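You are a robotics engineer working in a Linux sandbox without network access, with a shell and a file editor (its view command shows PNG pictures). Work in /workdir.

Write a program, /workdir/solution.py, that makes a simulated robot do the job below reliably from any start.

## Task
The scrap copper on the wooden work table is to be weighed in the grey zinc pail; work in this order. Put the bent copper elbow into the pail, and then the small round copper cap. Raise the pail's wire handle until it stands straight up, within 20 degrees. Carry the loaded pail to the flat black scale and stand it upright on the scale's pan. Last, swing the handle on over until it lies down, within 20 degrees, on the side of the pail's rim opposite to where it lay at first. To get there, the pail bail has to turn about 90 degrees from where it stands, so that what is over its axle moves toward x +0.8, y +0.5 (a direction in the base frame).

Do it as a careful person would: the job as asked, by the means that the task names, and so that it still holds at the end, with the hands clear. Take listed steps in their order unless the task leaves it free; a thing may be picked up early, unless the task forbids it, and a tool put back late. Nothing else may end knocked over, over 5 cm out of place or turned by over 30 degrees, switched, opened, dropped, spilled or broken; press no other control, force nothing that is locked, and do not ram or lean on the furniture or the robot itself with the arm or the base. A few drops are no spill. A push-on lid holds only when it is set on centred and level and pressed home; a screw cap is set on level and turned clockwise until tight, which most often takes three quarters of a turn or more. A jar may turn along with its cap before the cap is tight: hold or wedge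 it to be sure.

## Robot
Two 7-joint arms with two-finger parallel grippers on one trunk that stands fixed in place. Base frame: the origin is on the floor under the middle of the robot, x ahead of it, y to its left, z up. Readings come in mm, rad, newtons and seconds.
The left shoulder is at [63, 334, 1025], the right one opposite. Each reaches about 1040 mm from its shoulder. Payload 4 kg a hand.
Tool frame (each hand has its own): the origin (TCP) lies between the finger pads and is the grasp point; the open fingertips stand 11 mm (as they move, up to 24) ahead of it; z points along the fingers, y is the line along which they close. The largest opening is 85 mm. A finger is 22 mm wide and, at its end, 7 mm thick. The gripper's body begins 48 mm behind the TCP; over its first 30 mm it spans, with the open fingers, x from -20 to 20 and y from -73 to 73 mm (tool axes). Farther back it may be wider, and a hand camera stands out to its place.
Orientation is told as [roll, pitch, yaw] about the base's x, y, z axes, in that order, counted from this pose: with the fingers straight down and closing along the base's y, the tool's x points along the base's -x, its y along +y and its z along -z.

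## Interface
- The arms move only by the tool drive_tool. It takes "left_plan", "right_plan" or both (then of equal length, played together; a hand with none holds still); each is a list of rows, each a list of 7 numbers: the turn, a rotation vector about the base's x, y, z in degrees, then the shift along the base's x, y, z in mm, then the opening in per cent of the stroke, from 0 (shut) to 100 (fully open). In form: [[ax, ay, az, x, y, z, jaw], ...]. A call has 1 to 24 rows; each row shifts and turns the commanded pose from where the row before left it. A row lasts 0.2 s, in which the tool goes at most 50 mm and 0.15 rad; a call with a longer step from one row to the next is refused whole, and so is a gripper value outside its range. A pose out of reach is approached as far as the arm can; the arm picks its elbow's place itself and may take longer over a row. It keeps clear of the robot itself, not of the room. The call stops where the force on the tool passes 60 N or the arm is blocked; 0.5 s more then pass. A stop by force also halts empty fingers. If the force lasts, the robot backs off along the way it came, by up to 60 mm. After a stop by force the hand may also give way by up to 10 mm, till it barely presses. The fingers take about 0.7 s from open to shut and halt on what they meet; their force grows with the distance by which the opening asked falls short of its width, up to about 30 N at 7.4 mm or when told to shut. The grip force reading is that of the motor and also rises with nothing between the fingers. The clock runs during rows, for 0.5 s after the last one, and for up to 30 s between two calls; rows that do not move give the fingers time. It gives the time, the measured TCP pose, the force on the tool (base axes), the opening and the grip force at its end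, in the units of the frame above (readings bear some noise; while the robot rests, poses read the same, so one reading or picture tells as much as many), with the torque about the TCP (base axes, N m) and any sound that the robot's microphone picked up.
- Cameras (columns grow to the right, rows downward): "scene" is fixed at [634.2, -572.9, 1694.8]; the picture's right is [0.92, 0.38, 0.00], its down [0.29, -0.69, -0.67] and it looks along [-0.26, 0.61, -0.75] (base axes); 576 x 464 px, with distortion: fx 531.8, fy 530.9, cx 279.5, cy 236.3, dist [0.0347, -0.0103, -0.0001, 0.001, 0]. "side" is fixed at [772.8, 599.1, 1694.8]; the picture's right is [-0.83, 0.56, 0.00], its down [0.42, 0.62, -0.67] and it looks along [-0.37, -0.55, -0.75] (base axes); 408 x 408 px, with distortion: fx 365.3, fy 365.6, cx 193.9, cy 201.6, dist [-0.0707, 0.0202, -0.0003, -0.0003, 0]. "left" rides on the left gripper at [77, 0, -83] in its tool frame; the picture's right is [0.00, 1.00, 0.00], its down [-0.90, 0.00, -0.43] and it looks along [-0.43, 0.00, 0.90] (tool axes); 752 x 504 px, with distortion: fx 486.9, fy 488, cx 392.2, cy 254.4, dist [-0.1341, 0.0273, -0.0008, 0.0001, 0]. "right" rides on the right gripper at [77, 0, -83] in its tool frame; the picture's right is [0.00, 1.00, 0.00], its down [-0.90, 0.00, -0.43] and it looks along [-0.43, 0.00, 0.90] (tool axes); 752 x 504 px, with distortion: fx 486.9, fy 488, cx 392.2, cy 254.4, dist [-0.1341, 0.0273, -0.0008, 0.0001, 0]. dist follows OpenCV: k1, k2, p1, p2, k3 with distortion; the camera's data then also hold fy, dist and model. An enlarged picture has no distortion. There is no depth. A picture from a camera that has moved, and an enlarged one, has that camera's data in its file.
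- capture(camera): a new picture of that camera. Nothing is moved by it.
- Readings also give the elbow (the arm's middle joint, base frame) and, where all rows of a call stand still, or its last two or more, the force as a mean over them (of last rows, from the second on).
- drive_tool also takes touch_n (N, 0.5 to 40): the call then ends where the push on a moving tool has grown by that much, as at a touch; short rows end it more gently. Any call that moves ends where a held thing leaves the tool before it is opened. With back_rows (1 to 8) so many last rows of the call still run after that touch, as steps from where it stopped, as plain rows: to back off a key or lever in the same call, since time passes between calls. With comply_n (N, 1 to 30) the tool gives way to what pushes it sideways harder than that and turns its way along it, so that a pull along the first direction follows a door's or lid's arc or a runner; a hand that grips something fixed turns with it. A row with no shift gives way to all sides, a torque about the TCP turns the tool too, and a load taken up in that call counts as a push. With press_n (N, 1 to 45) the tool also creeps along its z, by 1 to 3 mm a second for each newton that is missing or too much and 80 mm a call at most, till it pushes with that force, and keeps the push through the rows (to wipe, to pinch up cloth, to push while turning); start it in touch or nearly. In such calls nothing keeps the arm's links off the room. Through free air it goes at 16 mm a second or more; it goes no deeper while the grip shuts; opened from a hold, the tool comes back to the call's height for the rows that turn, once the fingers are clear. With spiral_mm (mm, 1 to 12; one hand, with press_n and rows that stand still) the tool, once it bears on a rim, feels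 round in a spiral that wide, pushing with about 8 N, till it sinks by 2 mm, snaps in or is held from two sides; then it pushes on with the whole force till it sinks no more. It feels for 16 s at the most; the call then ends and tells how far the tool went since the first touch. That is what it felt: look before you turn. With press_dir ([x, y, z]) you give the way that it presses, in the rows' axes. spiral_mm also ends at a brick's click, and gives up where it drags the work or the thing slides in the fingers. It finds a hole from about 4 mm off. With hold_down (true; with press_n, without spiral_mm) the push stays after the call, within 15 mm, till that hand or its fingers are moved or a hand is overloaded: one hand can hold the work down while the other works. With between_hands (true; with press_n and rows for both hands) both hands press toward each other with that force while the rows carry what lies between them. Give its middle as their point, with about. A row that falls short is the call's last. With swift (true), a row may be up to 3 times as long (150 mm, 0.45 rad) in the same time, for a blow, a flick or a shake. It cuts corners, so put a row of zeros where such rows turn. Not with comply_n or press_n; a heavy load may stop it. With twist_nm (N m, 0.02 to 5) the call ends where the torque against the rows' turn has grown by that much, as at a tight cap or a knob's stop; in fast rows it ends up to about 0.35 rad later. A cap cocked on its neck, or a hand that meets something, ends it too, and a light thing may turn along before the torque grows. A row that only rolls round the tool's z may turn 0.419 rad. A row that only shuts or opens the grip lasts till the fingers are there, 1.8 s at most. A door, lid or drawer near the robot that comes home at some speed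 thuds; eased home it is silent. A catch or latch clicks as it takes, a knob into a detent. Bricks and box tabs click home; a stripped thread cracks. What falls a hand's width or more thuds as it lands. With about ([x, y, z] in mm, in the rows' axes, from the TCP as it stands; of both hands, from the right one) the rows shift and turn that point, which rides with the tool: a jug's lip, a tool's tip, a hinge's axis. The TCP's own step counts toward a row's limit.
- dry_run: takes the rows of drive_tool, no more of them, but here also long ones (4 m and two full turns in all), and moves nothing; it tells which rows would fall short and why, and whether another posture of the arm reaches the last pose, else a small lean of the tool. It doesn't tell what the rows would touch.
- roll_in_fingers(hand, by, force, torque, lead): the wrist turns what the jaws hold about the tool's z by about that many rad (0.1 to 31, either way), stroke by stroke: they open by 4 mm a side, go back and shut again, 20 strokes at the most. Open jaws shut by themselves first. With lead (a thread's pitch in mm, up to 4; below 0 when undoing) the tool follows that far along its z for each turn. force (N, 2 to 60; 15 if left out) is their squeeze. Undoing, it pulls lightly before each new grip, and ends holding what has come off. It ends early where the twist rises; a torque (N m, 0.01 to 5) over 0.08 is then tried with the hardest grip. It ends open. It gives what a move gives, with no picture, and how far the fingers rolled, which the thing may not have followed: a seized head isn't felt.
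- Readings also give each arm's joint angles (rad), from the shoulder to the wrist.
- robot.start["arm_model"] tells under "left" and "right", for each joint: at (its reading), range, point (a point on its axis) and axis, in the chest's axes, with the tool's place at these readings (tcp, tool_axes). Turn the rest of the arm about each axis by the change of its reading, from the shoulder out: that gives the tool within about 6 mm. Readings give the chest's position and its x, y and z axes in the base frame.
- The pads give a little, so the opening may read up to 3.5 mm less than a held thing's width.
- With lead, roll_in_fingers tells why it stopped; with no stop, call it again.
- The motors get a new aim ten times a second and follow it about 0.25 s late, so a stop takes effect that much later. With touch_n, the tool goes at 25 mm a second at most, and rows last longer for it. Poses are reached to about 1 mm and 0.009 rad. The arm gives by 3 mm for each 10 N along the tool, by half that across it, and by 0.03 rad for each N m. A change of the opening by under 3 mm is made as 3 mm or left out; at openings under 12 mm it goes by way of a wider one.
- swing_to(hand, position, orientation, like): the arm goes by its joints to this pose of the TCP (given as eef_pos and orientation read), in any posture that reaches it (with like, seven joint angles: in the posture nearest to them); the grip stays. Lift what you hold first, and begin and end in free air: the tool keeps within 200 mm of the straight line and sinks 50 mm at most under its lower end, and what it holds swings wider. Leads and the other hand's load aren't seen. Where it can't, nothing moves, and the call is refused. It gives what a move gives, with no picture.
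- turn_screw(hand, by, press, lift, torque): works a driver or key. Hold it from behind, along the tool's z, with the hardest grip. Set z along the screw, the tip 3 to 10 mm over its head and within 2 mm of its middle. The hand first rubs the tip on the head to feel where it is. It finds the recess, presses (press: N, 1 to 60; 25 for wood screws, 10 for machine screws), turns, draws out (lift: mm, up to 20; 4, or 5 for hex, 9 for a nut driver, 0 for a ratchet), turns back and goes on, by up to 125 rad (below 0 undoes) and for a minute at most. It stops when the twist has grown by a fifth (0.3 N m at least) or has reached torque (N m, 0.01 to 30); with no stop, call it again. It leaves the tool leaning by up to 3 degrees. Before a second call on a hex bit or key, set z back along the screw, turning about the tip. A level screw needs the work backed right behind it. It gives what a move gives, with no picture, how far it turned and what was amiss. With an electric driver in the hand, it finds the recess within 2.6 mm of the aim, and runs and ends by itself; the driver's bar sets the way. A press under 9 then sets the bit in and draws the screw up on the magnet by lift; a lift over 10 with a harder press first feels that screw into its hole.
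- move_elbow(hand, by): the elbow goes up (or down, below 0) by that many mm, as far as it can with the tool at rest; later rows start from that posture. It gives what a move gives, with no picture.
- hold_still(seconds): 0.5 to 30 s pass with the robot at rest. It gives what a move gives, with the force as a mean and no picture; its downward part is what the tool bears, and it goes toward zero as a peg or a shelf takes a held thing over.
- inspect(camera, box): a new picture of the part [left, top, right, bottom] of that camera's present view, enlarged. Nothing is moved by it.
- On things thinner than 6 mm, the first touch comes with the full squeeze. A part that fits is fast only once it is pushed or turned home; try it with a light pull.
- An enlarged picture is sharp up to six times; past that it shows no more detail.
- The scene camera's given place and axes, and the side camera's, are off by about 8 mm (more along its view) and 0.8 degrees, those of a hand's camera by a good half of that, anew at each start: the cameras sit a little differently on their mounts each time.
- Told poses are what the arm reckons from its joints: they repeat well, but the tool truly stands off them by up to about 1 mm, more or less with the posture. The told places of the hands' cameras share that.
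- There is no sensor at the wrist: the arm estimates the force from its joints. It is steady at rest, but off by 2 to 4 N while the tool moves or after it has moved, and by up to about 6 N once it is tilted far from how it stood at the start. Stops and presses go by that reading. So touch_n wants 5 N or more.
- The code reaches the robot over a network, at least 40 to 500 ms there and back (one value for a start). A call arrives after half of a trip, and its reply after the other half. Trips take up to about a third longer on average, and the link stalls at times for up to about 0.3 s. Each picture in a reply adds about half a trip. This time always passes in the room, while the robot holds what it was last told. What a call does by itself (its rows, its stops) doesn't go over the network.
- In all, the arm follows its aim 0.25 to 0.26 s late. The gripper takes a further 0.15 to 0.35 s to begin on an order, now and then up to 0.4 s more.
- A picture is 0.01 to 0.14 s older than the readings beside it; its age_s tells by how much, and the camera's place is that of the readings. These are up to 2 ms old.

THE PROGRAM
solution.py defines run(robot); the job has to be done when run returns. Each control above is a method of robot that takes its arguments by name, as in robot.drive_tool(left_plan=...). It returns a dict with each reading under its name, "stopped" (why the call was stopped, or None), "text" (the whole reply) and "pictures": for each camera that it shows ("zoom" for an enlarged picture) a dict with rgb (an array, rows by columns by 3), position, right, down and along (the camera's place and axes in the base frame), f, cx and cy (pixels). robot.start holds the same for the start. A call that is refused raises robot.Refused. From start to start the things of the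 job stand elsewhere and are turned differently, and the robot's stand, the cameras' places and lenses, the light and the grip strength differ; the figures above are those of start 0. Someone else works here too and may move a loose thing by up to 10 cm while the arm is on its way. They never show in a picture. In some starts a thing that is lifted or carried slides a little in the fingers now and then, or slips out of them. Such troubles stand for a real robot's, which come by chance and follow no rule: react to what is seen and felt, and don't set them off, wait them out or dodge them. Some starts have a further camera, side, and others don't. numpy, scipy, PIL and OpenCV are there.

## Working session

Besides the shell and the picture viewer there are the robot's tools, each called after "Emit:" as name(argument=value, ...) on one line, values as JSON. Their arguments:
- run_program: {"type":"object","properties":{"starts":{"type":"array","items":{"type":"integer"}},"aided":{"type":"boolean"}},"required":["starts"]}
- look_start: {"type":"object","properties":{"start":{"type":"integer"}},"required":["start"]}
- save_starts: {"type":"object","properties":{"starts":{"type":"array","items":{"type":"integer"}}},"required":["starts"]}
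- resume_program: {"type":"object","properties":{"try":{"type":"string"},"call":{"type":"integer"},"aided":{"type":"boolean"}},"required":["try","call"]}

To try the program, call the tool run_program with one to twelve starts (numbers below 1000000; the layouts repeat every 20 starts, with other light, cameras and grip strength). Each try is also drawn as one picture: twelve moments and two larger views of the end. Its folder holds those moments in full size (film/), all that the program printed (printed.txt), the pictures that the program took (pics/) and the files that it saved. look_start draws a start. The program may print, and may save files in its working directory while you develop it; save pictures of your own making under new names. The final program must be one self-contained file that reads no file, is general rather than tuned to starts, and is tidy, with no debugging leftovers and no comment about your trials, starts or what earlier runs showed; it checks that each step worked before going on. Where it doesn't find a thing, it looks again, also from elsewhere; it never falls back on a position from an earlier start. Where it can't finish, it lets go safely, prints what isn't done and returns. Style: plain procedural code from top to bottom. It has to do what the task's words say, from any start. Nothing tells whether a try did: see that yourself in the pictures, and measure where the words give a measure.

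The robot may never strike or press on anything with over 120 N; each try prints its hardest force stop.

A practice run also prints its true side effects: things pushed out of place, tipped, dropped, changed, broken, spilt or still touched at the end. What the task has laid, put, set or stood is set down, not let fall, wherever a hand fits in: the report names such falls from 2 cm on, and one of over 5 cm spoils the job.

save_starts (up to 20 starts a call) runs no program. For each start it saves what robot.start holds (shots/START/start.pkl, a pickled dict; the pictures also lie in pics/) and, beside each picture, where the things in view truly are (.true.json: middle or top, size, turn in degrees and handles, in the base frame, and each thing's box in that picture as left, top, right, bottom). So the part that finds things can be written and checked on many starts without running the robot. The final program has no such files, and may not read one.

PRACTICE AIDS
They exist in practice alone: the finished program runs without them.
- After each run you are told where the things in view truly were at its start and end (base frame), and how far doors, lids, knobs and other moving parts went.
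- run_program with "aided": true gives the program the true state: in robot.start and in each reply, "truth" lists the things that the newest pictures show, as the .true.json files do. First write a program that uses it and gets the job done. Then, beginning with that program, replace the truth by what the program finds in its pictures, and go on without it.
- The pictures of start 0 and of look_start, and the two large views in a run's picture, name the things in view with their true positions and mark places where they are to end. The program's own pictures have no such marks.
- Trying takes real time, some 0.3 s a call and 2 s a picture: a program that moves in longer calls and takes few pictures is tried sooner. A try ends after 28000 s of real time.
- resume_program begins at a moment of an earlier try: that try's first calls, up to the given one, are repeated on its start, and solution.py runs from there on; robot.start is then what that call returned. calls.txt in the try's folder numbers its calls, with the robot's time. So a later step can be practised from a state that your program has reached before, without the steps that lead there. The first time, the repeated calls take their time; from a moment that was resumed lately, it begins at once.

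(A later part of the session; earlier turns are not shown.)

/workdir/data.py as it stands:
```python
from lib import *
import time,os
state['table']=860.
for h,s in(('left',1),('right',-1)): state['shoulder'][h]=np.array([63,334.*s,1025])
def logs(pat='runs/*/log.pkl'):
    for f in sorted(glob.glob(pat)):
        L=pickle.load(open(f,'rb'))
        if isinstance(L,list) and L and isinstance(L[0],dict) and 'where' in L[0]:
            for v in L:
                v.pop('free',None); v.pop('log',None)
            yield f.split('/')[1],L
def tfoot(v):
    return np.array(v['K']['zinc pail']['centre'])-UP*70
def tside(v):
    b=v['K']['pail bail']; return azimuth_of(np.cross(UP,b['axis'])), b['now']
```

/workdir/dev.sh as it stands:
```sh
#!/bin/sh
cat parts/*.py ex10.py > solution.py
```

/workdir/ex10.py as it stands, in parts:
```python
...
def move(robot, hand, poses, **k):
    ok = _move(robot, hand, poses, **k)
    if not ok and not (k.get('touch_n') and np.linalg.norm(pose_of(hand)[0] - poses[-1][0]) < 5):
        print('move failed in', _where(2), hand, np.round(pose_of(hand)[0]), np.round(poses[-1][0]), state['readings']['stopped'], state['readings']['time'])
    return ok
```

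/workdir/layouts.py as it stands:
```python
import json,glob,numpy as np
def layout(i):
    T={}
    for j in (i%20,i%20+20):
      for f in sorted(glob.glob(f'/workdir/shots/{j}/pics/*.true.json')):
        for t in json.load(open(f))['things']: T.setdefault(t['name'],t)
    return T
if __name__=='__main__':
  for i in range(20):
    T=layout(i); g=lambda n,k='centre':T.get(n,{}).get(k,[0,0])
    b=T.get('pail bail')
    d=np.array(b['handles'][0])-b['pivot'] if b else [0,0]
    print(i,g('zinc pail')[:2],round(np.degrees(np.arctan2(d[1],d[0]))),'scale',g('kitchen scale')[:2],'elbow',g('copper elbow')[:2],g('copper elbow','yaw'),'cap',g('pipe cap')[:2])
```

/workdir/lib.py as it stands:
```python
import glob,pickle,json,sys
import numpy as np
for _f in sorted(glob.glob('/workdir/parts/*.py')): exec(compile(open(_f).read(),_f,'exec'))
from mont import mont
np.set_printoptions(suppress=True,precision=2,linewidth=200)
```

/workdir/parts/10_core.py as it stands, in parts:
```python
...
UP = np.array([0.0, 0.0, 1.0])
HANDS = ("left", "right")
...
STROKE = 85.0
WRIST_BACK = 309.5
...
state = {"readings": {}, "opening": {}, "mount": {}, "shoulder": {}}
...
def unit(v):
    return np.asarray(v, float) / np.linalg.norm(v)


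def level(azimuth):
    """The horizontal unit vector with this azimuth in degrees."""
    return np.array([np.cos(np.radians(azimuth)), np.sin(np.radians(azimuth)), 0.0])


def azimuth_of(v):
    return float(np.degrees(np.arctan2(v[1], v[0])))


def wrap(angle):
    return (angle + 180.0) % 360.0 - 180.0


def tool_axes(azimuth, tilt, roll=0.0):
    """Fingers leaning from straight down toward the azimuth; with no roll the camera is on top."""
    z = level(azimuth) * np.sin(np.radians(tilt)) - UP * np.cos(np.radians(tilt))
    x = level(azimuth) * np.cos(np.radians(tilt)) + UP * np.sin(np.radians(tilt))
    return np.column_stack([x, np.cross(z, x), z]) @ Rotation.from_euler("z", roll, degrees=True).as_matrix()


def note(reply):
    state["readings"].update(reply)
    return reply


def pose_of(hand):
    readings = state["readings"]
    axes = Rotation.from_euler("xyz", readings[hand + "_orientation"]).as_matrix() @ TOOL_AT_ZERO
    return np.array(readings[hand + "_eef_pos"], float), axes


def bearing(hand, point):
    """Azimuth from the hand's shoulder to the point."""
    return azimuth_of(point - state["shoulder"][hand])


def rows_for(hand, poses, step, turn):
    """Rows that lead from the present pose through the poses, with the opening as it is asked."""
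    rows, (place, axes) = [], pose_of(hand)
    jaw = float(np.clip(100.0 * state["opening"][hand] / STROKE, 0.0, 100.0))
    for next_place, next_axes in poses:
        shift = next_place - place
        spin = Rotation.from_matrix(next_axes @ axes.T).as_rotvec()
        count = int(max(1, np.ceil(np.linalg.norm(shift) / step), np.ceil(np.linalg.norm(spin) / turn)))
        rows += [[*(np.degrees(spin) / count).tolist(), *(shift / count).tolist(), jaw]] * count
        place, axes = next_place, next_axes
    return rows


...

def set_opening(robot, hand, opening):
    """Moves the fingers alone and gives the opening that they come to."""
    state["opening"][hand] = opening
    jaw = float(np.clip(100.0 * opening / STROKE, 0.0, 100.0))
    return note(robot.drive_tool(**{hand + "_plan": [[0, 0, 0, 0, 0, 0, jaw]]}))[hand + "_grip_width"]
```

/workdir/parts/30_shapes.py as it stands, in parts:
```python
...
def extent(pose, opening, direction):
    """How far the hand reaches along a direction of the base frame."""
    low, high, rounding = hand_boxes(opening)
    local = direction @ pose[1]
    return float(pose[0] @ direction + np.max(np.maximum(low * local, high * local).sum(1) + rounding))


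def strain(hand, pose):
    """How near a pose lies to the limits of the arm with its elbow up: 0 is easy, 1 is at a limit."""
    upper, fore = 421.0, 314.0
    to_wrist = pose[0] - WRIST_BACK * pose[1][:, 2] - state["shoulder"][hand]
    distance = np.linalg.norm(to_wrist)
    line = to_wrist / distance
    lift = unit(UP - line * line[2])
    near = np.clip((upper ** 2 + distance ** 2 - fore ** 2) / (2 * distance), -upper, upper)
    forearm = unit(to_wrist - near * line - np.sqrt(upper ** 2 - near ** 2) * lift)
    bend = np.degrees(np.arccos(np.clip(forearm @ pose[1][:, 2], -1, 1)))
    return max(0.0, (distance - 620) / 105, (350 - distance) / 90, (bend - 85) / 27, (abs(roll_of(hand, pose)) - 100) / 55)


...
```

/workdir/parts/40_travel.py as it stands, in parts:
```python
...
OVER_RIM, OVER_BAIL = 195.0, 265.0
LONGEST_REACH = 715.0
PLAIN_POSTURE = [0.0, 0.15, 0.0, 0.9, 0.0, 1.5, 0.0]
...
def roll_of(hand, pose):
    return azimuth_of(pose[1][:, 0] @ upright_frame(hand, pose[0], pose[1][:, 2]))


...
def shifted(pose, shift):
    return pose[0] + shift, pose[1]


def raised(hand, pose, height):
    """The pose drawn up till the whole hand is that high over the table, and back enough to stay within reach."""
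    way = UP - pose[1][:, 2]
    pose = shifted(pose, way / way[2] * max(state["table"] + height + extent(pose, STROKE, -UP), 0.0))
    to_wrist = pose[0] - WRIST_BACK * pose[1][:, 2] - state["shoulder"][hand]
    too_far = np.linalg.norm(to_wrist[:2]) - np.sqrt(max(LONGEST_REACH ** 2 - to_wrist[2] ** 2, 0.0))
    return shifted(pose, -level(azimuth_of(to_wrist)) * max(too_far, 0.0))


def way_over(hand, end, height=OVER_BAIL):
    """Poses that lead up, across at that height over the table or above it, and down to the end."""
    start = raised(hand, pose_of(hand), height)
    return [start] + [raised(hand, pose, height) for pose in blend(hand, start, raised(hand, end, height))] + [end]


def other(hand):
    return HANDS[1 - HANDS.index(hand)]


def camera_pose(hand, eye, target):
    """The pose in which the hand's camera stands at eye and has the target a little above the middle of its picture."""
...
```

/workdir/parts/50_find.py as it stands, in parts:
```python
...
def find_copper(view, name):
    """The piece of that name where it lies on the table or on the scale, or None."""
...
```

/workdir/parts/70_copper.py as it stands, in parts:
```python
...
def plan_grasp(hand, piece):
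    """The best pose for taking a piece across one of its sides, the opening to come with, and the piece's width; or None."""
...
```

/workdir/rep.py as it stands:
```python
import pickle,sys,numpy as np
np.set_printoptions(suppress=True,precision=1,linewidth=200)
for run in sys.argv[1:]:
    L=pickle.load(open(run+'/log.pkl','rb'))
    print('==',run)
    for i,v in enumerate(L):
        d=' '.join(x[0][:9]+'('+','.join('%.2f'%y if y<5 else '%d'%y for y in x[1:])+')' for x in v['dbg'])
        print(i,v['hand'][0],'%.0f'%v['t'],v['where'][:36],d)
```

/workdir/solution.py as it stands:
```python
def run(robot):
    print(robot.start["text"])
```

Emit:
resume_program(try="runs/017_start14", call=51)

```text
start 14: the program ran to its end; ended at 97 s after 0 calls; force stops 0; side effects: none; picture: runs/019_start14/film.png
truly, at the start (base frame, mm): copper elbow middle [526.0, 129.0, 869.0], turned 68.0 degrees; zinc pail middle [529.0, -255.0, 930.0], turned -103.0 degrees; pipe cap middle [458.0, 230.0, 867.0], turned -54.0 degrees; pail bail middle [588.0, -268.0, 986.0], turned to -0.0 degrees (shut 0.0, open 180.0); kitchen scale pan top [638.0, -30.0, 878.0], turned -90.0 degrees; kitchen scale tare button middle [534.0, -85.0, 879.0], slid to -0.0 (shut 0.0, open 2.0); thread tape middle [510.0, 280.0, 867.0], turned 6.0 degrees; kitchen scale middle [620.0, -30.0, 869.0], turned -90.0 degrees; spin button middle [631.0, 330.0, 948.0], slid to -0.0 (shut 0.0, open 3.0)
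truly, at the end (base frame, mm): copper elbow middle [536.0, -235.0, 873.0], turned 162.0 degrees; zinc pail middle [529.0, -255.0, 930.0], turned -103.0 degrees; pipe cap middle [457.0, 229.0, 867.0], turned -52.0 degrees; pail bail middle [588.0, -268.0, 986.0], turned to -0.0 degrees (shut 0.0, open 180.0); kitchen scale pan top [638.0, -30.0, 878.0], turned -90.0 degrees; thread tape middle [510.0, 280.0, 867.0], turned 6.0 degrees; spin button middle [631.0, 330.0, 948.0], slid to -0.0 (shut 0.0, open 3.0); spin dryer lid middle [780.0, 370.0, 1207.0], turned to -0.0 degrees (shut 0.0, open 95.0); drip jug middle [712.0, 157.0, 915.0], turned -160.0 degrees; kitchen scale tare button middle [534.0, -85.0, 879.0], slid to -0.0 (shut 0.0, open 2.0); kitchen scale middle [620.0, -30.0, 869.0], turned -90.0 degrees; spin dryer middle [777.0, 331.0, 1030.0], turned -90.0 degrees
truly, parts that move: pail bail turns from 0 (shut) to 180 (open) degrees: -0 at the start, -0 to -0 on the way, -0 at the end; kitchen scale tare button slides from 0 (shut) to 2 (open) mm: -0 at the start, -0 to -0 on the way, -0 at the end; spin button slides from 0 (shut) to 3 (open) mm: -0 at the start, -0 to -0 on the way, -0 at the end; spin dryer lid turns from 0 (shut) to 95 (open) degrees: -0 at the start, -0 to -0 on the way, -0 at the end; dehumidifier switch turns from 0 (shut) to 50 (open) degrees: -0 at the start, -0 to -0 on the way, -0 at the end
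time: 96.8
left_eef_pos: [532.1, 360.9, 1370.8]
left_orientation: [0.321, 0.442, -2.709]
left_ft_force: [2.4, -0.3, 0.5]
left_ft_torque: [-0.16, 0.47, -0.06]
left_grip_width: 85.2
left_grip_force: 0.0
left_joint angles: [0.07, 0.19, 0.449, 0.709, -0.375, 1.773, -0.176]
left_elbow: [143.0, 329.9, 1436.9]
right_eef_pos: [404.2, 233.7, 1046.1]
right_orientation: [-0.011, 0.783, 2.873]
right_ft_force: [0.7, 0.8, 0.2]
right_ft_torque: [0.14, 0.14, 0.04]
right_grip_width: 85.2
right_grip_force: 0.1
right_joint angles: [1.3, 0.873, -0.161, 0.806, 0.902, 1.569, -1.723]
right_elbow: [150.8, -22.1, 1296.1]
right hand out of reach, approached as far as the arm can: row 4 (row 4: the arm would meet the other arm; short by 28.0 mm and 0.0 rad)
right joints allow a turn about the tool's z of: [0.349, -4.887]
chest position: [0.0, -0.3, 1024.9]
chest axes: [[1.0, 0.0, 0.0], [0.0, 1.0, 0.0], [0.0, 0.0, 1.0]]
```

```bash
cd /workdir && cat > t.py <<'EOF'
from data import *
state['readings']={'right_eef_pos':[404.2, 233.7, 1046.1],'right_orientation':[-0.011, 0.783, 2.873]}
p,a=pose_of('right'); w=p-WRIST_BACK*a[:,2]; print(w, a[:,2], azimuth_of(a[:,2]))
s=np.array([63,334,1025.]); e=np.array([143.0, 329.9, 1436.9]); d=unit(e-s); print(np.linalg.norm((w-s)-d*((w-s)@d)))
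L=pickle.load(open('runs/017_start14/log.pkl','rb'))
for i in (10,11,18,19):
    v=L[i]; state.update(v['state']); pc=find_copper(v,'cap'); print(i,pc['foot'],np.array(pc['widths']).T); pl=plan_grasp('right',pc); print(pl[0][0],pl[0][1][:,2],azimuth_of(pl[0][1][:,2]),pl[1:])
    for c in (pc['widths'][0][0],pc['widths'][1][0]):
      for side in(-90,90):
        print('  az',wrap(c+side),[round(strain('right',(pc['foot']+UP*20,tool_axes(wrap(c+side),t))),2) for t in (15,25,35,45)])
EOF
python t.py; python layouts.py
```

```text
[ 192.81  288.35 1265.46] [ 0.68 -0.18 -0.71] -14.49580345952273
92.26957708910781
10 [459.   231.5  860.61] [[  0.    15.    30.    45.    60.    75.    90.   105.   120.   135.   150.   165.  ]
 [ 23.    23.87  24.19  23.63  24.32  24.32  24.    23.29  22.59  22.21  22.95  23.1 ]]
[454.33 228.8  888.78] [ 0.5   0.29 -0.82] 29.999999999999996 (np.float64(38.58845726811989), np.float64(22.58845726811989))
  az -90.0 [np.float64(1.46), np.float64(1.83), np.float64(2.18), np.float64(2.49)]
  az 90.0 [np.float64(0.24), 0.0, 0.0, 0.0]
  az -75.0 [np.float64(1.34), np.float64(1.64), np.float64(1.93), np.float64(2.2)]
  az 105.0 [np.float64(0.38), np.float64(0.09), 0.0, 0.0]
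11 [458.25 229.25 860.61] [[  0.    15.    30.    45.    60.    75.    90.   105.   120.   135.   150.   165.  ]
 [ 22.    22.58  21.95  21.51  22.32  22.39  22.    21.42  21.72  22.21  22.45  22.84]]
[451.19 231.14 887.61] [ 0.68 -0.18 -0.71] -14.999999999999998 (np.float64(38.389068886601535), np.float64(22.389068886601535))
  az -90.0 [np.float64(1.44), np.float64(1.81), np.float64(2.16), np.float64(2.47)]
  az 90.0 [np.float64(0.22), 0.0, 0.0, 0.0]
  az -75.0 [np.float64(1.31), np.float64(1.62), np.float64(1.91), np.float64(2.18)]
  az 105.0 [np.float64(0.36), np.float64(0.07), 0.0, 0.0]
18 [458.2  231.4  860.61] [[  0.    15.    30.    45.    60.    75.    90.   105.   120.   135.   150.   165.  ]
 [ 23.    23.1   23.49  25.04  24.95  24.13  24.    23.48  22.22  22.21  22.45  21.94]]
[453.1  228.45 888.79] [ 0.5   0.29 -0.82] 29.999999999999996 (np.float64(38.22243186433544), np.float64(22.22243186433544))
  az -90.0 [np.float64(1.45), np.float64(1.83), np.float64(2.18), np.float64(2.49)]
  az 90.0 [np.float64(0.23), 0.0, 0.0, 0.0]
  az -75.0 [np.float64(1.33), np.float64(1.64), np.float64(1.93), np.float64(2.2)]
  az 105.0 [np.float64(0.38), np.float64(0.08), 0.0, 0.0]
19 [457.5  229.   860.61] [[  0.    15.    30.    45.    60.    75.    90.   105.   120.   135.   150.   165.  ]
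 [ 22.    21.87  21.59  21.51  21.22  21.16  21.    21.68  22.22  22.21  22.22  21.68]]
[452.28 230.4  888.84] [ 0.55 -0.15 -0.82] -14.999999999999998 (np.float64(37.16432401520996), np.float64(21.164324015209957))
  az -90.0 [np.float64(1.43), np.float64(1.81), np.float64(2.15), np.float64(2.47)]
  az 90.0 [np.float64(0.21), 0.0, 0.0, 0.0]
  az -75.0 [np.float64(1.31), np.float64(1.62), np.float64(1.91), np.float64(2.17)]
  az 105.0 [np.float64(0.36), np.float64(0.06), 0.0, 0.0]
0 [579.0, -210.0] -148 scale [620.0, 20.0] elbow [466.0, 270.0] 144.0 cap [548.0, 402.0]
1 [565.0, -264.0] 103 scale [620.0, 20.0] elbow [551.0, 271.0] -124.0 cap [564.0, 152.0]
2 [579.0, -203.0] 97 scale [620.0, 20.0] elbow [465.0, 161.0] 161.0 cap [452.0, 230.0]
3 [698.0, -140.0] 9 scale [620.0, 70.0] elbow [477.0, 265.0] -159.0 cap [458.0, 131.0]
4 [685.0, -200.0] -150 scale [620.0, 20.0] elbow [463.0, 395.0] -3.0 cap [461.0, 281.0]
5 [636.0, -243.0] -5 scale [620.0, -30.0] elbow [473.0, -80.0] -62.0 cap [566.0, 325.0]
6 [631.0, -257.0] 19 scale [620.0, 20.0] elbow [472.0, 399.0] -61.0 cap [598.0, 162.0]
7 [683.0, -237.0] 163 scale [620.0, 20.0] elbow [585.0, 194.0] 49.0 cap [595.0, 375.0]
8 [586.0, -248.0] -92 scale [0, 0] elbow [646.0, 250.0] -163.0 cap [642.0, 166.0]
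9 [561.0, -202.0] -12 scale [620.0, 20.0] elbow [572.0, 360.0] 114.0 cap [537.0, 159.0]
10 [688.0, -173.0] 87 scale [620.0, 20.0] elbow [478.0, 53.0] -2.0 cap [600.0, 272.0]
11 [751.0, -158.0] 41 scale [670.0, 70.0] elbow [634.0, 309.0] -47.0 cap [599.0, 198.0]
12 [611.0, -220.0] 69 scale [620.0, 20.0] elbow [513.0, 259.0] 118.0 cap [564.0, 244.0]
13 [600.0, -187.0] 178 scale [620.0, 20.0] elbow [578.0, 233.0] -16.0 cap [554.0, 138.0]
14 [529.0, -255.0] -12 scale [620.0, -30.0] elbow [526.0, 129.0] 68.0 cap [458.0, 230.0]
15 [703.0, -208.0] -152 scale [620.0, 20.0] elbow [528.0, 238.0] -119.0 cap [470.0, 34.0]
16 [621.0, -151.0] -64 scale [620.0, 70.0] elbow [600.0, 471.0] -96.0 cap [464.0, 218.0]
17 [588.0, -249.0] 153 scale [670.0, 20.0] elbow [633.0, 155.0] 41.0 cap [593.0, 411.0]
18 [662.0, -215.0] 164 scale [0, 0] elbow [537.0, 251.0] -45.0 cap [647.0, 348.0]
19 [570.0, -194.0] 122 scale [620.0, 70.0] elbow [514.0, 201.0] 96.0 cap [594.0, 245.0]
```

```bash
cd /workdir && python - <<'EOF'
p='parts/10_core.py'; s=open(p).read()
a=s.index('def rows_for'); b=s.index('def set_opening')
s=s[:a]+'''def difference(start, end):
    """The turn (a rotation vector) and the shift that lead from one pose to another."""
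    return Rotation.from_matrix(end[1] @ start[1].T).as_rotvec(), end[0] - start[0]


def row_between(hand, start, end):
    spin, shift = difference(start, end)
    return [*np.degrees(spin).tolist(), *shift.tolist(), float(min(100.0 * state["opening"][hand] / STROKE, 100.0))]


def move(robot, hand, poses, step=40.0, turn=0.13, **options):
    """Drives through the poses with the opening as it is asked; tells whether the last one was reached with no stop."""
    path = [pose_of(hand)]
    for pose in poses:
        (place, axes), (spin, shift) = path[-1], difference(path[-1], pose)
        count = max(1, np.ceil(np.linalg.norm(shift) / step), np.ceil(np.linalg.norm(spin) / turn))
        path += [(place + share * shift, Rotation.from_rotvec(share * spin).as_matrix() @ axes)
                 for share in np.arange(1, count + 1) / count]
    for part in np.array_split(np.arange(1, len(path)), np.ceil((len(path) - 1) / 24)):
        rows = [row_between(hand, path[k - 1], path[k]) for k in part]
        stopped = note(robot.drive_tool(**{hand + "_plan": rows}, **options))["stopped"]
        spin, shift = difference(pose_of(hand), path[part[-1]])
        if stopped or np.linalg.norm(shift) > 8.0 or np.linalg.norm(spin) > 0.06:
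            return False
    return True


def can_follow(robot, hand, poses):
    rows = [row_between(hand, start, end) for start, end in zip([pose_of(hand)] + poses, poses)]
    return "fall short" not in robot.dry_run(**{hand + "_plan": rows})["text"]


def set_opening(robot, hand, opening):
    """Moves the fingers alone and gives the opening that they come to."""
    state["opening"][hand] = opening
    rows = [[0.0] * 6 + [float(min(100.0 * opening / STROKE, 100.0))]]
    return note(robot.drive_tool(**{hand + "_plan": rows}))[hand + "_grip_width"]
'''
s=s.replace('''def bearing(hand, point):''','''def wrist_of(pose):
    return pose[0] - WRIST_BACK * pose[1][:, 2]


def other(hand):
    return HANDS[1 - HANDS.index(hand)]


def bearing(hand, point):''')
open(p,'w').write(s)

p='parts/30_shapes.py'; s=open(p).read()
s=s.replace('''to_wrist = pose[0] - WRIST_BACK * pose[1][:, 2] - state["shoulder"][hand]''','''to_wrist = wrist_of(pose) - state["shoulder"][hand]
    to_other_arm = np.linalg.norm((wrist_of(pose) - state["shoulder"][other(hand)])[:2] - [60.0, 0.0])''')
s=s.replace('''    return max(0.0, (distance - 620) / 105, (350 - distance) / 90, (bend - 85) / 27, (abs(roll_of(hand, pose)) - 100) / 55)''','''    return max(0.0, (distance - 620) / 105, (350 - distance) / 90, (bend - 85) / 27, (abs(roll_of(hand, pose)) - 100) / 55,
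               (210 - to_other_arm) / 70)''')
open(p,'w').write(s)

p='parts/40_travel.py'; s=open(p).read()
a=s.index('def raised'); b=s.index('def way_over')
s=s[:a]+'''def raised(hand, pose, height):
    """The pose drawn up till the whole hand is that high over the table, and back as far as the arms leave room or reach asks."""
    rise = max(state["table"] + height + extent(pose, STROKE, -UP), 0.0)
    back = pose[1][:, 2] * [-1, -1, 0] * rise / (1.0 - pose[1][2, 2])
    pose = shifted(pose, UP * rise + back * np.clip((wrist_of(pose)[0] - NEAREST_WRIST) / max(-back[0], 1.0), 0, 1))
    to_wrist = wrist_of(pose) - state["shoulder"][hand]
    too_far = np.linalg.norm(to_wrist[:2]) - np.sqrt(max(LONGEST_REACH ** 2 - to_wrist[2] ** 2, 0.0))
    return shifted(pose, -level(azimuth_of(to_wrist)) * max(too_far, 0.0))


'''+s[b:]
s=s.replace('''def other(hand):
    return HANDS[1 - HANDS.index(hand)]


''','')
s=s.replace("LONGEST_REACH = 715.0","LONGEST_REACH, NEAREST_WRIST = 715.0, 270.0")
open(p,'w').write(s)
p='ex10.py'; s=open(p).read()
s=s.replace("state['readings']['stopped'], state['readings']['time'])","state['readings']['stopped'], state['readings']['time'], [l for l in state['readings']['text'].split('\\n') if 'reach' in l], state['readings'][hand+'_joint angles'])")
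s=s.replace("poses[-1][0]) < 5)","poses[-1][0]) < 8)")
open(p,'w').write(s)
EOF
./dev.sh; python t.py | grep -v az; python -c "
import numpy as np; print(np.array_split(np.arange(1,30),np.ceil(29/24)))"
```

```text
[ 192.81  288.35 1265.46] [ 0.68 -0.18 -0.71] -14.49580345952273
92.26957708910781
10 [459.   231.5  860.61] [[  0.    15.    30.    45.    60.    75.    90.   105.   120.   135.   150.   165.  ]
 [ 23.    23.87  24.19  23.63  24.32  24.32  24.    23.29  22.59  22.21  22.95  23.1 ]]
[454.33 228.8  888.78] [ 0.5   0.29 -0.82] 29.999999999999996 (np.float64(38.58845726811989), np.float64(22.58845726811989))
11 [458.25 229.25 860.61] [[  0.    15.    30.    45.    60.    75.    90.   105.   120.   135.   150.   165.  ]
 [ 22.    22.58  21.95  21.51  22.32  22.39  22.    21.42  21.72  22.21  22.45  22.84]]
[453.02 230.65 888.79] [ 0.55 -0.15 -0.82] -14.999999999999998 (np.float64(38.389068886601535), np.float64(22.389068886601535))
18 [458.2  231.4  860.61] [[  0.    15.    30.    45.    60.    75.    90.   105.   120.   135.   150.   165.  ]
 [ 23.    23.1   23.49  25.04  24.95  24.13  24.    23.48  22.22  22.21  22.45  21.94]]
[453.1  228.45 888.79] [ 0.5   0.29 -0.82] 29.999999999999996 (np.float64(38.22243186433544), np.float64(22.22243186433544))
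19 [457.5  229.   860.61] [[  0.    15.    30.    45.    60.    75.    90.   105.   120.   135.   150.   165.  ]
 [ 22.    21.87  21.59  21.51  21.22  21.16  21.    21.68  22.22  22.21  22.22  21.68]]
[452.28 230.4  888.84] [ 0.55 -0.15 -0.82] -14.999999999999998 (np.float64(37.16432401520996), np.float64(21.164324015209957))
[array([ 1,  2,  3,  4,  5,  6,  7,  8,  9, 10, 11, 12, 13, 14, 15]), array([16, 17, 18, 19, 20, 21, 22, 23, 24, 25, 26, 27, 28, 29])]
```

Emit:
run_program(starts=[14,1,8,15,17,18,19], aided=true)

```text
start 14: the program ran to its end; ended at 230 s after 122 calls; force stops 0; side effects: none; picture: runs/020_start14/film.png
truly, at the start (base frame, mm): copper elbow middle [526.0, 129.0, 869.0], turned 68.0 degrees; zinc pail middle [529.0, -255.0, 930.0], turned -103.0 degrees; pipe cap middle [458.0, 230.0, 867.0], turned -54.0 degrees; pail bail middle [588.0, -268.0, 986.0], turned to -0.0 degrees (shut 0.0, open 180.0); kitchen scale pan top [638.0, -30.0, 878.0], turned -90.0 degrees; kitchen scale tare button middle [534.0, -85.0, 879.0], slid to -0.0 (shut 0.0, open 2.0); thread tape middle [510.0, 280.0, 867.0], turned 6.0 degrees; kitchen scale middle [620.0, -30.0, 869.0], turned -90.0 degrees; spin button middle [631.0, 330.0, 948.0], slid to -0.0 (shut 0.0, open 3.0)
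truly, at the end (base frame, mm): copper elbow middle [647.0, -20.0, 891.0], turned 165.0 degrees; zinc pail middle [637.0, -33.0, 948.0], turned -104.0 degrees; pipe cap middle [659.0, -60.0, 889.0], turned -88.0 degrees; pail bail middle [578.0, -19.0, 1004.0], turned to 180.0 degrees (shut 0.0, open 180.0); kitchen scale pan top [638.0, -30.0, 878.0], turned -90.0 degrees; spin dryer lid middle [780.0, 370.0, 1207.0], turned to -0.0 degrees (shut 0.0, open 95.0); spin button middle [631.0, 330.0, 948.0], slid to -0.0 (shut 0.0, open 3.0)
truly, parts that move: pail bail turns from 0 (shut) to 180 (open) degrees: -0 at the start, -0 to 180 on the way, 180 at the end; kitchen scale tare button slides from 0 (shut) to 2 (open) mm: -0 at the start, -0 to -0 on the way, -0 at the end; spin button slides from 0 (shut) to 3 (open) mm: -0 at the start, -0 to -0 on the way, -0 at the end; spin dryer lid turns from 0 (shut) to 95 (open) degrees: -0 at the start, -0 to -0 on the way, -0 at the end; pump motor fan turns from 0 (shut) to 360 (open) degrees: 0 at the start, 0 to 0 on the way, 0 at the end; tester switch slides from 0 (shut) to 12 (open) mm: 0 at the start, 0 to 0 on the way, 0 at the end; filter flush valve turns from 0 (shut) to 90 (open) degrees: 0 at the start, 0 to 0 on the way, 0 at the end
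Done: the copper is in the pail on the scale, with the handle laid over.
34 views

start 1: the program ran to its end; ended at 196 s after 100 calls; force stops 0; side effects: none; picture: runs/020_start1/film.png
truly, at the start (base frame, mm): copper elbow middle [551.0, 271.0, 869.0], turned -124.0 degrees; zinc pail middle [565.0, -264.0, 930.0], turned 13.0 degrees; pipe cap middle [564.0, 152.0, 867.0], turned -44.0 degrees; pail bail middle [551.0, -205.0, 986.0], turned to -0.0 degrees (shut 0.0, open 180.0); kitchen scale pan top [638.0, 20.0, 878.0], turned -90.0 degrees; kitchen scale tare button middle [534.0, -35.0, 879.0], slid to -0.0 (shut 0.0, open 2.0); kitchen scale middle [620.0, 20.0, 869.0], turned -90.0 degrees
truly, at the end (base frame, mm): copper elbow middle [657.0, 49.0, 891.0], turned -120.0 degrees; zinc pail middle [639.0, 17.0, 948.0], turned 13.0 degrees; pipe cap middle [657.0, -6.0, 889.0], turned -131.0 degrees; pail bail middle [652.0, -42.0, 1004.0], turned to 180.0 degrees (shut 0.0, open 180.0); kitchen scale pan top [638.0, 20.0, 878.0], turned -90.0 degrees; spin dryer lid middle [779.0, 420.0, 1207.0], turned to -0.0 degrees (shut 0.0, open 95.0); main water valve middle [826.0, -400.0, 1160.0], turned to 90.0 degrees (shut 0.0, open 90.0); filter flush valve middle [826.0, -204.0, 1210.0], turned to 0.0 degrees (shut 0.0, open 90.0); elbows drawer middle [914.0, 382.0, 1543.0], slid to 0.0 (shut 0.0, open 110.0); caps drawer middle [914.0, 257.0, 1543.0], slid to -0.0 (shut 0.0, open 110.0); spin button middle [630.0, 380.0, 948.0], slid to -0.0 (shut 0.0, open 3.0); washers drawer middle [914.0, 507.0, 1543.0], slid to -0.0 (shut 0.0, open 110.0)
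truly, parts that move: pail bail turns from 0 (shut) to 180 (open) degrees: -0 at the start, -0 to 180 on the way, 180 at the end; kitchen scale tare button slides from 0 (shut) to 2 (open) mm: -0 at the start, -0 to -0 on the way, -0 at the end; spin dryer lid turns from 0 (shut) to 95 (open) degrees: -0 at the start, -0 to -0 on the way, -0 at the end; spin button slides from 0 (shut) to 3 (open) mm: -0 at the start, -0 to -0 on the way, -0 at the end; elbows drawer slides from 0 (shut) to 110 (open) mm: 0 at the start, 0 to 0 on the way, 0 at the end; caps drawer slides from 0 (shut) to 110 (open) mm: -0 at the start, -0 to -0 on the way, -0 at the end; washers drawer slides from 0 (shut) to 110 (open) mm: -0 at the start, -0 to -0 on the way, -0 at the end; filter flush valve turns from 0 (shut) to 90 (open) degrees: 0 at the start, 0 to 0 on the way, 0 at the end
Done: the copper is in the pail on the scale, with the handle laid over.
26 views

start 8: the program ran to its end; ended at 191 s after 104 calls; force stops 0; side effects: none; picture: runs/020_start8/film.png
truly, at the start (base frame, mm): copper elbow middle [646.0, 250.0, 869.0], turned -163.0 degrees; zinc pail middle [586.0, -248.0, 930.0], turned 178.0 degrees; pipe cap middle [642.0, 166.0, 867.0], turned 88.0 degrees; pail bail middle [584.0, -309.0, 986.0], turned to -0.0 degrees (shut 0.0, open 180.0); kitchen scale pan top [688.0, -30.0, 878.0], turned -90.0 degrees; spin button middle [681.0, 330.0, 948.0], slid to -0.0 (shut 0.0, open 3.0); kitchen scale tare button middle [584.0, -85.0, 879.0], slid to -0.0 (shut 0.0, open 2.0); spin dryer lid middle [830.0, 370.0, 1207.0], turned to -0.0 degrees (shut 0.0, open 95.0)
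truly, at the end (base frame, mm): copper elbow middle [703.0, -2.0, 891.0], turned -114.0 degrees; zinc pail middle [687.0, -34.0, 948.0], turned 179.0 degrees; pipe cap middle [710.0, -60.0, 889.0], turned 6.0 degrees; pail bail middle [689.0, 26.0, 1004.0], turned to 180.0 degrees (shut 0.0, open 180.0); kitchen scale pan top [688.0, -30.0, 878.0], turned -90.0 degrees; spin dryer lid middle [830.0, 370.0, 1207.0], turned to -0.0 degrees (shut 0.0, open 95.0); filter flush valve middle [876.0, -254.0, 1210.0], turned to 0.0 degrees (shut 0.0, open 90.0); main water valve middle [876.0, -450.0, 1160.0], turned to 90.0 degrees (shut 0.0, open 90.0)
truly, parts that move: pail bail turns from 0 (shut) to 180 (open) degrees: -0 at the start, -0 to 180 on the way, 180 at the end; spin button slides from 0 (shut) to 3 (open) mm: -0 at the start, -0 to -0 on the way, -0 at the end; kitchen scale tare button slides from 0 (shut) to 2 (open) mm: -0 at the start, -0 to -0 on the way, -0 at the end; spin dryer lid turns from 0 (shut) to 95 (open) degrees: -0 at the start, -0 to -0 on the way, -0 at the end; filter flush valve turns from 0 (shut) to 90 (open) degrees: 0 at the start, 0 to 0 on the way, 0 at the end; main water valve turns from 0 (shut) to 90 (open) degrees: 90 at the start, 90 to 90 on the way, 90 at the end; pump motor fan turns from 0 (shut) to 360 (open) degrees: 0 at the start, 0 to 0 on the way, 0 at the end; tester switch slides from 0 (shut) to 12 (open) mm: 0 at the start, 0 to 0 on the way, 0 at the end
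Done: the copper is in the pail on the scale, with the handle laid over.
28 views

start 15: the program ran to its end; ended at 259 s after 117 calls; force stops 0; side effects: none; picture: runs/020_start15/film.png
truly, at the start (base frame, mm): copper elbow middle [528.0, 238.0, 869.0], turned -119.0 degrees; zinc pail middle [703.0, -208.0, 930.0], turned 118.0 degrees; pipe cap middle [470.0, 34.0, 867.0], turned 3.0 degrees; pail bail middle [649.0, -237.0, 986.0], turned to -0.0 degrees (shut 0.0, open 180.0); kitchen scale pan top [638.0, 20.0, 878.0], turned -90.0 degrees; kitchen scale tare button middle [534.0, -35.0, 879.0], slid to -0.0 (shut 0.0, open 2.0); kitchen scale middle [620.0, 20.0, 869.0], turned -90.0 degrees; filter flush valve middle [826.0, -204.0, 1210.0], turned to 0.0 degrees (shut 0.0, open 90.0)
truly, at the end (base frame, mm): copper elbow middle [608.0, 14.0, 891.0], turned 84.0 degrees; zinc pail middle [642.0, 17.0, 948.0], turned 124.0 degrees; pipe cap middle [597.0, -20.0, 893.0], turned 129.0 degrees; pail bail middle [692.0, 51.0, 1004.0], turned to 180.0 degrees (shut 0.0, open 180.0); kitchen scale pan top [638.0, 20.0, 878.0], turned -90.0 degrees; spin dryer lid middle [780.0, 420.0, 1207.0], turned to -0.0 degrees (shut 0.0, open 95.0); main water valve middle [826.0, -400.0, 1160.0], turned to 90.0 degrees (shut 0.0, open 90.0); filter flush valve middle [826.0, -204.0, 1210.0], turned to 0.0 degrees (shut 0.0, open 90.0); spin button middle [631.0, 380.0, 948.0], slid to -0.0 (shut 0.0, open 3.0)
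truly, parts that move: pail bail turns from 0 (shut) to 180 (open) degrees: -0 at the start, -0 to 180 on the way, 180 at the end; kitchen scale tare button slides from 0 (shut) to 2 (open) mm: -0 at the start, -0 to -0 on the way, -0 at the end; filter flush valve turns from 0 (shut) to 90 (open) degrees: 0 at the start, 0 to 0 on the way, 0 at the end; spin dryer lid turns from 0 (shut) to 95 (open) degrees: -0 at the start, -0 to -0 on the way, -0 at the end; spin button slides from 0 (shut) to 3 (open) mm: -0 at the start, -0 to -0 on the way, -0 at the end; main water valve turns from 0 (shut) to 90 (open) degrees: 90 at the start, 90 to 90 on the way, 90 at the end; tester switch slides from 0 (shut) to 12 (open) mm: 0 at the start, 0 to 0 on the way, 0 at the end; pump motor fan turns from 0 (shut) to 360 (open) degrees: 0 at the start, 0 to 0 on the way, 0 at the end
move failed in carry_pail/weigh left [ 705. -206. 1128.] [ 705. -206. 1127.] stopped in row 8 (left hand): the held thing left the tool; the commanded pose is now the measured one 164.9 [] [0.574, 0.768, 0.066, 0.876, -0.71, 0.719, 0.916]
Done: the copper is in the pail on the scale, with the handle laid over.
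30 views

start 17: the program ran to its end; ended at 186 s after 99 calls; force stops 0; side effects: none; picture: runs/020_start17/film.png
truly, at the start (base frame, mm): copper elbow middle [633.0, 155.0, 869.0], turned 41.0 degrees; zinc pail middle [588.0, -249.0, 930.0], turned 63.0 degrees; pipe cap middle [593.0, 411.0, 867.0], turned 68.0 degrees; pail bail middle [534.0, -222.0, 986.0], turned to -0.0 degrees (shut 0.0, open 180.0); kitchen scale pan top [688.0, 20.0, 878.0], turned -90.0 degrees; kitchen scale tare button middle [584.0, -35.0, 879.0], slid to -0.0 (shut 0.0, open 2.0); kitchen scale middle [670.0, 20.0, 869.0], turned -90.0 degrees
truly, at the end (base frame, mm): copper elbow middle [697.0, 38.0, 891.0], turned 69.0 degrees; zinc pail middle [690.0, 18.0, 948.0], turned 63.0 degrees; pipe cap middle [705.0, -3.0, 889.0], turned -27.0 degrees; pail bail middle [744.0, -10.0, 1004.0], turned to 180.0 degrees (shut 0.0, open 180.0); kitchen scale pan top [688.0, 20.0, 878.0], turned -90.0 degrees; spin dryer lid middle [830.0, 420.0, 1207.0], turned to -0.0 degrees (shut 0.0, open 95.0); filter flush valve middle [876.0, -204.0, 1210.0], turned to 0.0 degrees (shut 0.0, open 90.0)
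truly, parts that move: pail bail turns from 0 (shut) to 180 (open) degrees: -0 at the start, -0 to 180 on the way, 180 at the end; kitchen scale tare button slides from 0 (shut) to 2 (open) mm: -0 at the start, -0 to -0 on the way, -0 at the end; spin dryer lid turns from 0 (shut) to 95 (open) degrees: -0 at the start, -0 to -0 on the way, -0 at the end; filter flush valve turns from 0 (shut) to 90 (open) degrees: 0 at the start, 0 to 0 on the way, 0 at the end; spin button slides from 0 (shut) to 3 (open) mm: -0 at the start, -0 to -0 on the way, -0 at the end; dehumidifier switch turns from 0 (shut) to 50 (open) degrees: -0 at the start, -0 to -0 on the way, -0 at the end; pump motor fan turns from 0 (shut) to 360 (open) degrees: 0 at the start, 0 to 0 on the way, 0 at the end; tester switch slides from 0 (shut) to 12 (open) mm: 0 at the start, 0 to 0 on the way, 0 at the end
Done: the copper is in the pail on the scale, with the handle laid over.
26 views

start 18: the program ran to its end; ended at 192 s after 99 calls; force stops 0; side effects: none; picture: runs/020_start18/film.png
truly, at the start (base frame, mm): copper elbow middle [537.0, 251.0, 869.0], turned -45.0 degrees; zinc pail middle [662.0, -215.0, 930.0], turned 73.0 degrees; pipe cap middle [647.0, 348.0, 867.0], turned -31.0 degrees; pail bail middle [604.0, -198.0, 986.0], turned to -0.0 degrees (shut 0.0, open 180.0); kitchen scale pan top [688.0, 20.0, 878.0], turned -90.0 degrees; kitchen scale tare button middle [584.0, -35.0, 879.0], slid to -0.0 (shut 0.0, open 2.0); thread tape middle [560.0, 330.0, 867.0], turned 6.0 degrees
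truly, at the end (base frame, mm): copper elbow middle [695.0, 55.0, 891.0], turned -15.0 degrees; zinc pail middle [687.0, 20.0, 948.0], turned 73.0 degrees; pipe cap middle [714.0, 5.0, 889.0], turned -101.0 degrees; pail bail middle [745.0, 3.0, 1004.0], turned to 180.0 degrees (shut 0.0, open 180.0); kitchen scale pan top [688.0, 20.0, 878.0], turned -90.0 degrees; spin dryer lid middle [830.0, 420.0, 1207.0], turned to -0.0 degrees (shut 0.0, open 95.0); main water valve middle [876.0, -400.0, 1160.0], turned to 90.0 degrees (shut 0.0, open 90.0); filter flush valve middle [876.0, -204.0, 1210.0], turned to 0.0 degrees (shut 0.0, open 90.0)
truly, parts that move: pail bail turns from 0 (shut) to 180 (open) degrees: -0 at the start, -0 to 180 on the way, 180 at the end; kitchen scale tare button slides from 0 (shut) to 2 (open) mm: -0 at the start, -0 to -0 on the way, -0 at the end; spin dryer lid turns from 0 (shut) to 95 (open) degrees: -0 at the start, -0 to -0 on the way, -0 at the end; spin button slides from 0 (shut) to 3 (open) mm: -0 at the start, -0 to -0 on the way, -0 at the end; main water valve turns from 0 (shut) to 90 (open) degrees: 90 at the start, 90 to 90 on the way, 90 at the end; filter flush valve turns from 0 (shut) to 90 (open) degrees: 0 at the start, 0 to 0 on the way, 0 at the end; tester switch slides from 0 (shut) to 12 (open) mm: 0 at the start, 0 to 0 on the way, 0 at the end; pump motor fan turns from 0 (shut) to 360 (open) degrees: 0 at the start, 0 to 0 on the way, 0 at the end
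Done: the copper is in the pail on the scale, with the handle laid over.
26 views

start 19: the program ran to its end; ended at 223 s after 103 calls; force stops 0; side effects: none; picture: runs/020_start19/film.png
truly, at the start (base frame, mm): copper elbow middle [514.0, 201.0, 869.0], turned 96.0 degrees; zinc pail middle [570.0, -194.0, 930.0], turned 32.0 degrees; pipe cap middle [594.0, 245.0, 867.0], turned 53.0 degrees; pail bail middle [538.0, -143.0, 986.0], turned to -0.0 degrees (shut 0.0, open 180.0); kitchen scale pan top [638.0, 70.0, 878.0], turned -90.0 degrees; kitchen scale tare button middle [534.0, 15.0, 879.0], slid to -0.0 (shut 0.0, open 2.0); kitchen scale middle [620.0, 70.0, 869.0], turned -90.0 degrees; thread tape middle [510.0, 380.0, 867.0], turned 6.0 degrees
truly, at the end (base frame, mm): copper elbow middle [648.0, 86.0, 891.0], turned 169.0 degrees; zinc pail middle [643.0, 68.0, 948.0], turned 34.0 degrees; pipe cap middle [665.0, 44.0, 889.0], turned -34.0 degrees; pail bail middle [677.0, 17.0, 1004.0], turned to 180.0 degrees (shut 0.0, open 180.0); kitchen scale pan top [638.0, 70.0, 878.0], turned -90.0 degrees; spin dryer lid middle [780.0, 470.0, 1207.0], turned to -0.0 degrees (shut 0.0, open 95.0); main water valve middle [826.0, -350.0, 1160.0], turned to 90.0 degrees (shut 0.0, open 90.0); filter flush valve middle [826.0, -154.0, 1210.0], turned to 0.0 degrees (shut 0.0, open 90.0); spin button middle [631.0, 430.0, 948.0], slid to -0.0 (shut 0.0, open 3.0)
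truly, parts that move: pail bail turns from 0 (shut) to 180 (open) degrees: -0 at the start, -0 to 180 on the way, 180 at the end; kitchen scale tare button slides from 0 (shut) to 2 (open) mm: -0 at the start, -0 to -0 on the way, -0 at the end; spin dryer lid turns from 0 (shut) to 95 (open) degrees: -0 at the start, -0 to -0 on the way, -0 at the end; spin button slides from 0 (shut) to 3 (open) mm: -0 at the start, -0 to -0 on the way, -0 at the end; filter flush valve turns from 0 (shut) to 90 (open) degrees: 0 at the start, 0 to 0 on the way, 0 at the end; main water valve turns from 0 (shut) to 90 (open) degrees: 90 at the start, 90 to 90 on the way, 90 at the end; pump motor fan turns from 0 (shut) to 360 (open) degrees: 0 at the start, 0 to 0 on the way, 0 at the end; tester switch slides from 0 (shut) to 12 (open) mm: 0 at the start, 0 to 0 on the way, 0 at the end
Done: the copper is in the pail on the scale, with the handle laid over.
26 views
```

```bash
cd /workdir && python rep.py runs/020_start15 | cut -c1-170 | sed -n 16,40p;  python rep.py runs/020_start14 | cut -c1-110 | sed -n 8,40p; python rep.py runs/020_start8 | cut -c1-110 | grep -v study_pail; cat tlog.py; python tlog.py runs/020_start15 | sed -n 16,40p
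```

```text
14 r 126 pail_shift/pail_was_moved/swing_bail pail(0.84,0.86,0.72)
15 r 144 watch/study_pail/weigh 
16 r 147 watch/study_pail/weigh pail(1.00,0.96,0.96) bail(-4.81,78) load cap(392,31) load elbo(436,22) load elbo(370,104) load cap(378,31) load elbo(682,27)
17 l 150 search/carry_pail/weigh scale(0.75,1.00,0.93)
18 l 158 pail_shift/pail_was_moved/carry_pail pail(0.59,0.85,0.50)
19 r 178 watch/study_pail/weigh 
20 r 181 watch/study_pail/weigh pail(1.00,0.83,0.83) bail(-4.98,90) load elbo(695,34) load cap(244,60) load elbo(320,108) load elbo(670,34) load cap(241,57)
21 l 185 search/carry_pail/weigh scale(0.71,1.00,0.94)
22 r 191 pail_shift/pail_was_moved/carry_pail pail(0.75,0.96,0.72)
23 r 202 stand_on_pan/carry_pail/weigh pail(0.47,0.79,0.38)
24 l 202 stand_on_pan/carry_pail/weigh scale(0.63,1.00,0.94)
25 r 216 watch/study_pail/weigh 
26 r 220 watch/study_pail/weigh pail(1.00,0.90,0.90) bail(3.58,81) load elbo(668,34) load elbo(655,34) load cap(245,57)
27 l 229 pail_shift/pail_was_moved/swing_bail pail(0.84,0.82,0.69)
28 r 252 watch/study_pail/weigh 
29 r 255 watch/study_pail/weigh pail(1.00,0.95,0.95) bail(27,-15.57) load elbo(684,34) load cap(236,58) load cap(148,117) load elbo(680,34) load cap(242,57)
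6 r 31 pick_up/put_in_pail 
7 r 44 pail_shift/bring_to_pail/put_in_pail pail(0.47,1.00,0.47)
8 r 56 watch/study_pail/put_in_pail 
9 r 59 watch/study_pail/put_in_pail pail(1.00,0.96,0.96) bail(68,-2.92) load elbo(718,16) load elbo(305,108) l
10 l 65 search/put_in_pail 
11 r 70 pick_up/put_in_pail 
12 r 84 pail_shift/bring_to_pail/put_in_pail pail(0.46,1.00,0.46)
13 r 98 watch/study_pail/put_in_pail 
14 r 100 watch/study_pail/put_in_pail pail(1.00,0.95,0.95) bail(67,-5.22) load cap(381,33) load elbo(725,16) l
15 r 111 pail_shift/pail_was_moved/swing_bail pail(0.62,0.80,0.49)
16 r 120 watch/study_pail/weigh 
17 r 122 watch/study_pail/weigh pail(1.00,0.94,0.94) bail(66,-4.51) load cap(383,34) load elbo(729,16) load el
18 r 134 pail_shift/pail_was_moved/swing_bail pail(0.62,0.76,0.47)
19 r 142 watch/study_pail/weigh 
20 r 145 watch/study_pail/weigh pail(1.00,0.95,0.95) bail(66,-4.64) load cap(382,33) load elbo(737,16) load el
21 r 151 pail_shift/pail_was_moved/swing_bail pail(0.74,1.00,0.74)
22 r 164 watch/study_pail/weigh 
23 r 167 watch/study_pail/weigh pail(1.00,0.92,0.92) bail(-6.47,84) load cap(172,98) load cap(385,33) load elb
24 l 170 search/carry_pail/weigh scale(0.64,0.69,1.01)
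25 r 170 search/carry_pail/weigh scale(0.82,1.00,1.02)
26 r 177 pail_shift/pail_was_moved/carry_pail pail(0.61,0.99,0.60)
27 r 188 stand_on_pan/carry_pail/weigh pail(0.57,0.99,0.56)
28 l 188 stand_on_pan/carry_pail/weigh scale(0.56,0.69,0.97)
29 r 197 watch/study_pail/weigh 
30 r 199 watch/study_pail/weigh pail(1.00,0.88,0.88) bail(5,92) load cap(371,32) load elbo(747,16) load cap(34
31 r 209 pail_shift/pail_was_moved/swing_bail pail(0.70,0.93,0.65)
32 r 224 watch/study_pail/weigh 
33 r 227 watch/study_pail/weigh pail(1.00,0.93,0.93) bail(54,-17.58) load cap(376,32) load elbo(729,18) load c
== runs/020_start8
3 l 23 search/prepare scale(0.77,0.75,1.01)
4 r 23 search/prepare scale(0.79,1.00,0.99)
5 l 23 search/put_in_pail 
6 r 31 pick_up/put_in_pail 
7 r 44 pail_shift/bring_to_pail/put_in_pail pail(0.47,1.00,0.47)
10 l 66 search/put_in_pail 
11 r 71 pick_up/put_in_pail 
12 r 84 pail_shift/bring_to_pail/put_in_pail pail(0.47,1.00,0.47)
15 r 108 pail_shift/pail_was_moved/swing_bail pail(0.81,0.99,0.80)
18 l 128 search/carry_pail/weigh scale(0.79,0.76,1.01)
19 r 128 search/carry_pail/weigh scale(0.79,1.00,1.00)
20 r 134 pail_shift/pail_was_moved/carry_pail pail(0.62,0.92,0.57)
21 r 145 stand_on_pan/carry_pail/weigh pail(0.55,0.94,0.52)
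22 l 145 stand_on_pan/carry_pail/weigh scale(0.60,0.75,1.04)
25 l 165 pail_shift/pail_was_moved/swing_bail pail(0.85,0.89,0.76)
import pickle,numpy as np,sys
L=pickle.load(open(sys.argv[1]+'/log.pkl','rb'))
for i,v in enumerate(L):
    K=v['K']; g=lambda n,k='centre':K.get(n,{}).get(k)
    print(i,v['hand'][0],v['where'][:22],np.round(v['tool'][0]).astype(int),v['opening'],'pail',g('zinc pail'),g('zinc pail','tilt'),g('pail bail','now'),g('copper elbow'),g('pipe cap'))
15 r watch/study_pail/weigh [ 617 -175 1188] 85.1 pail [703.0, -208.0, 930.0] 0 91.7 [718.0, -183.0, 873.0] [724.0, -233.0, 871.0]
16 r watch/study_pail/weigh [ 637 -272 1187] 85.1 pail [703.0, -208.0, 930.0] 0 91.7 [718.0, -183.0, 873.0] [724.0, -233.0, 871.0]
17 l search/carry_pail/weig [ 531  361 1371] 85.1 pail [703.0, -208.0, 930.0] 0 91.7 [718.0, -183.0, 873.0] [724.0, -233.0, 871.0]
18 l pail_shift/pail_was_mo [ 680 -164 1120] 40.3 pail [703.0, -208.0, 930.0] 0 91.7 [718.0, -183.0, 873.0] [724.0, -233.0, 871.0]
19 r watch/study_pail/weigh [ 619 -172 1186] 85.1 pail [704.0, -211.0, 930.0] 0 98.7 [670.0, -214.0, 873.0] [660.0, -250.0, 875.0]
20 r watch/study_pail/weigh [ 639 -269 1186] 85.1 pail [704.0, -211.0, 930.0] 0 98.7 [670.0, -214.0, 873.0] [660.0, -250.0, 875.0]
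21 l search/carry_pail/weig [ 532  360 1372] 85.1 pail [704.0, -211.0, 930.0] 0 98.7 [670.0, -214.0, 873.0] [660.0, -250.0, 875.0]
22 r pail_shift/pail_was_mo [ 682 -211 1133] 39.9 pail [704.0, -211.0, 930.0] 0 98.7 [670.0, -214.0, 873.0] [660.0, -250.0, 875.0]
23 r stand_on_pan/carry_pai [ 639   17 1127] 5.0 pail [650.0, 24.0, 975.0] 3 87.5 [618.0, 21.0, 916.0] [608.0, -13.0, 917.0]
24 l stand_on_pan/carry_pai [ 533  360 1372] 85.1 pail [650.0, 24.0, 975.0] 3 87.5 [619.0, 21.0, 916.0] [608.0, -13.0, 917.0]
25 r watch/study_pail/weigh [ 541   13 1187] 85.1 pail [642.0, 17.0, 948.0] 0 83.5 [608.0, 14.0, 891.0] [597.0, -21.0, 893.0]
26 r watch/study_pail/weigh [ 590  -73 1187] 85.1 pail [642.0, 17.0, 948.0] 0 83.5 [608.0, 14.0, 891.0] [597.0, -21.0, 893.0]
27 l pail_shift/pail_was_mo [ 568  117 1105] 36.3 pail [642.0, 17.0, 948.0] 0 83.5 [608.0, 14.0, 891.0] [597.0, -21.0, 893.0]
28 r watch/study_pail/weigh [ 549   20 1205] 85.1 pail [642.0, 17.0, 948.0] 0 180.0 [608.0, 14.0, 891.0] [597.0, -20.0, 893.0]
29 r watch/study_pail/weigh [ 601  -66 1205] 85.1 pail [642.0, 17.0, 948.0] 0 180.0 [608.0, 14.0, 891.0] [597.0, -20.0, 893.0]
```

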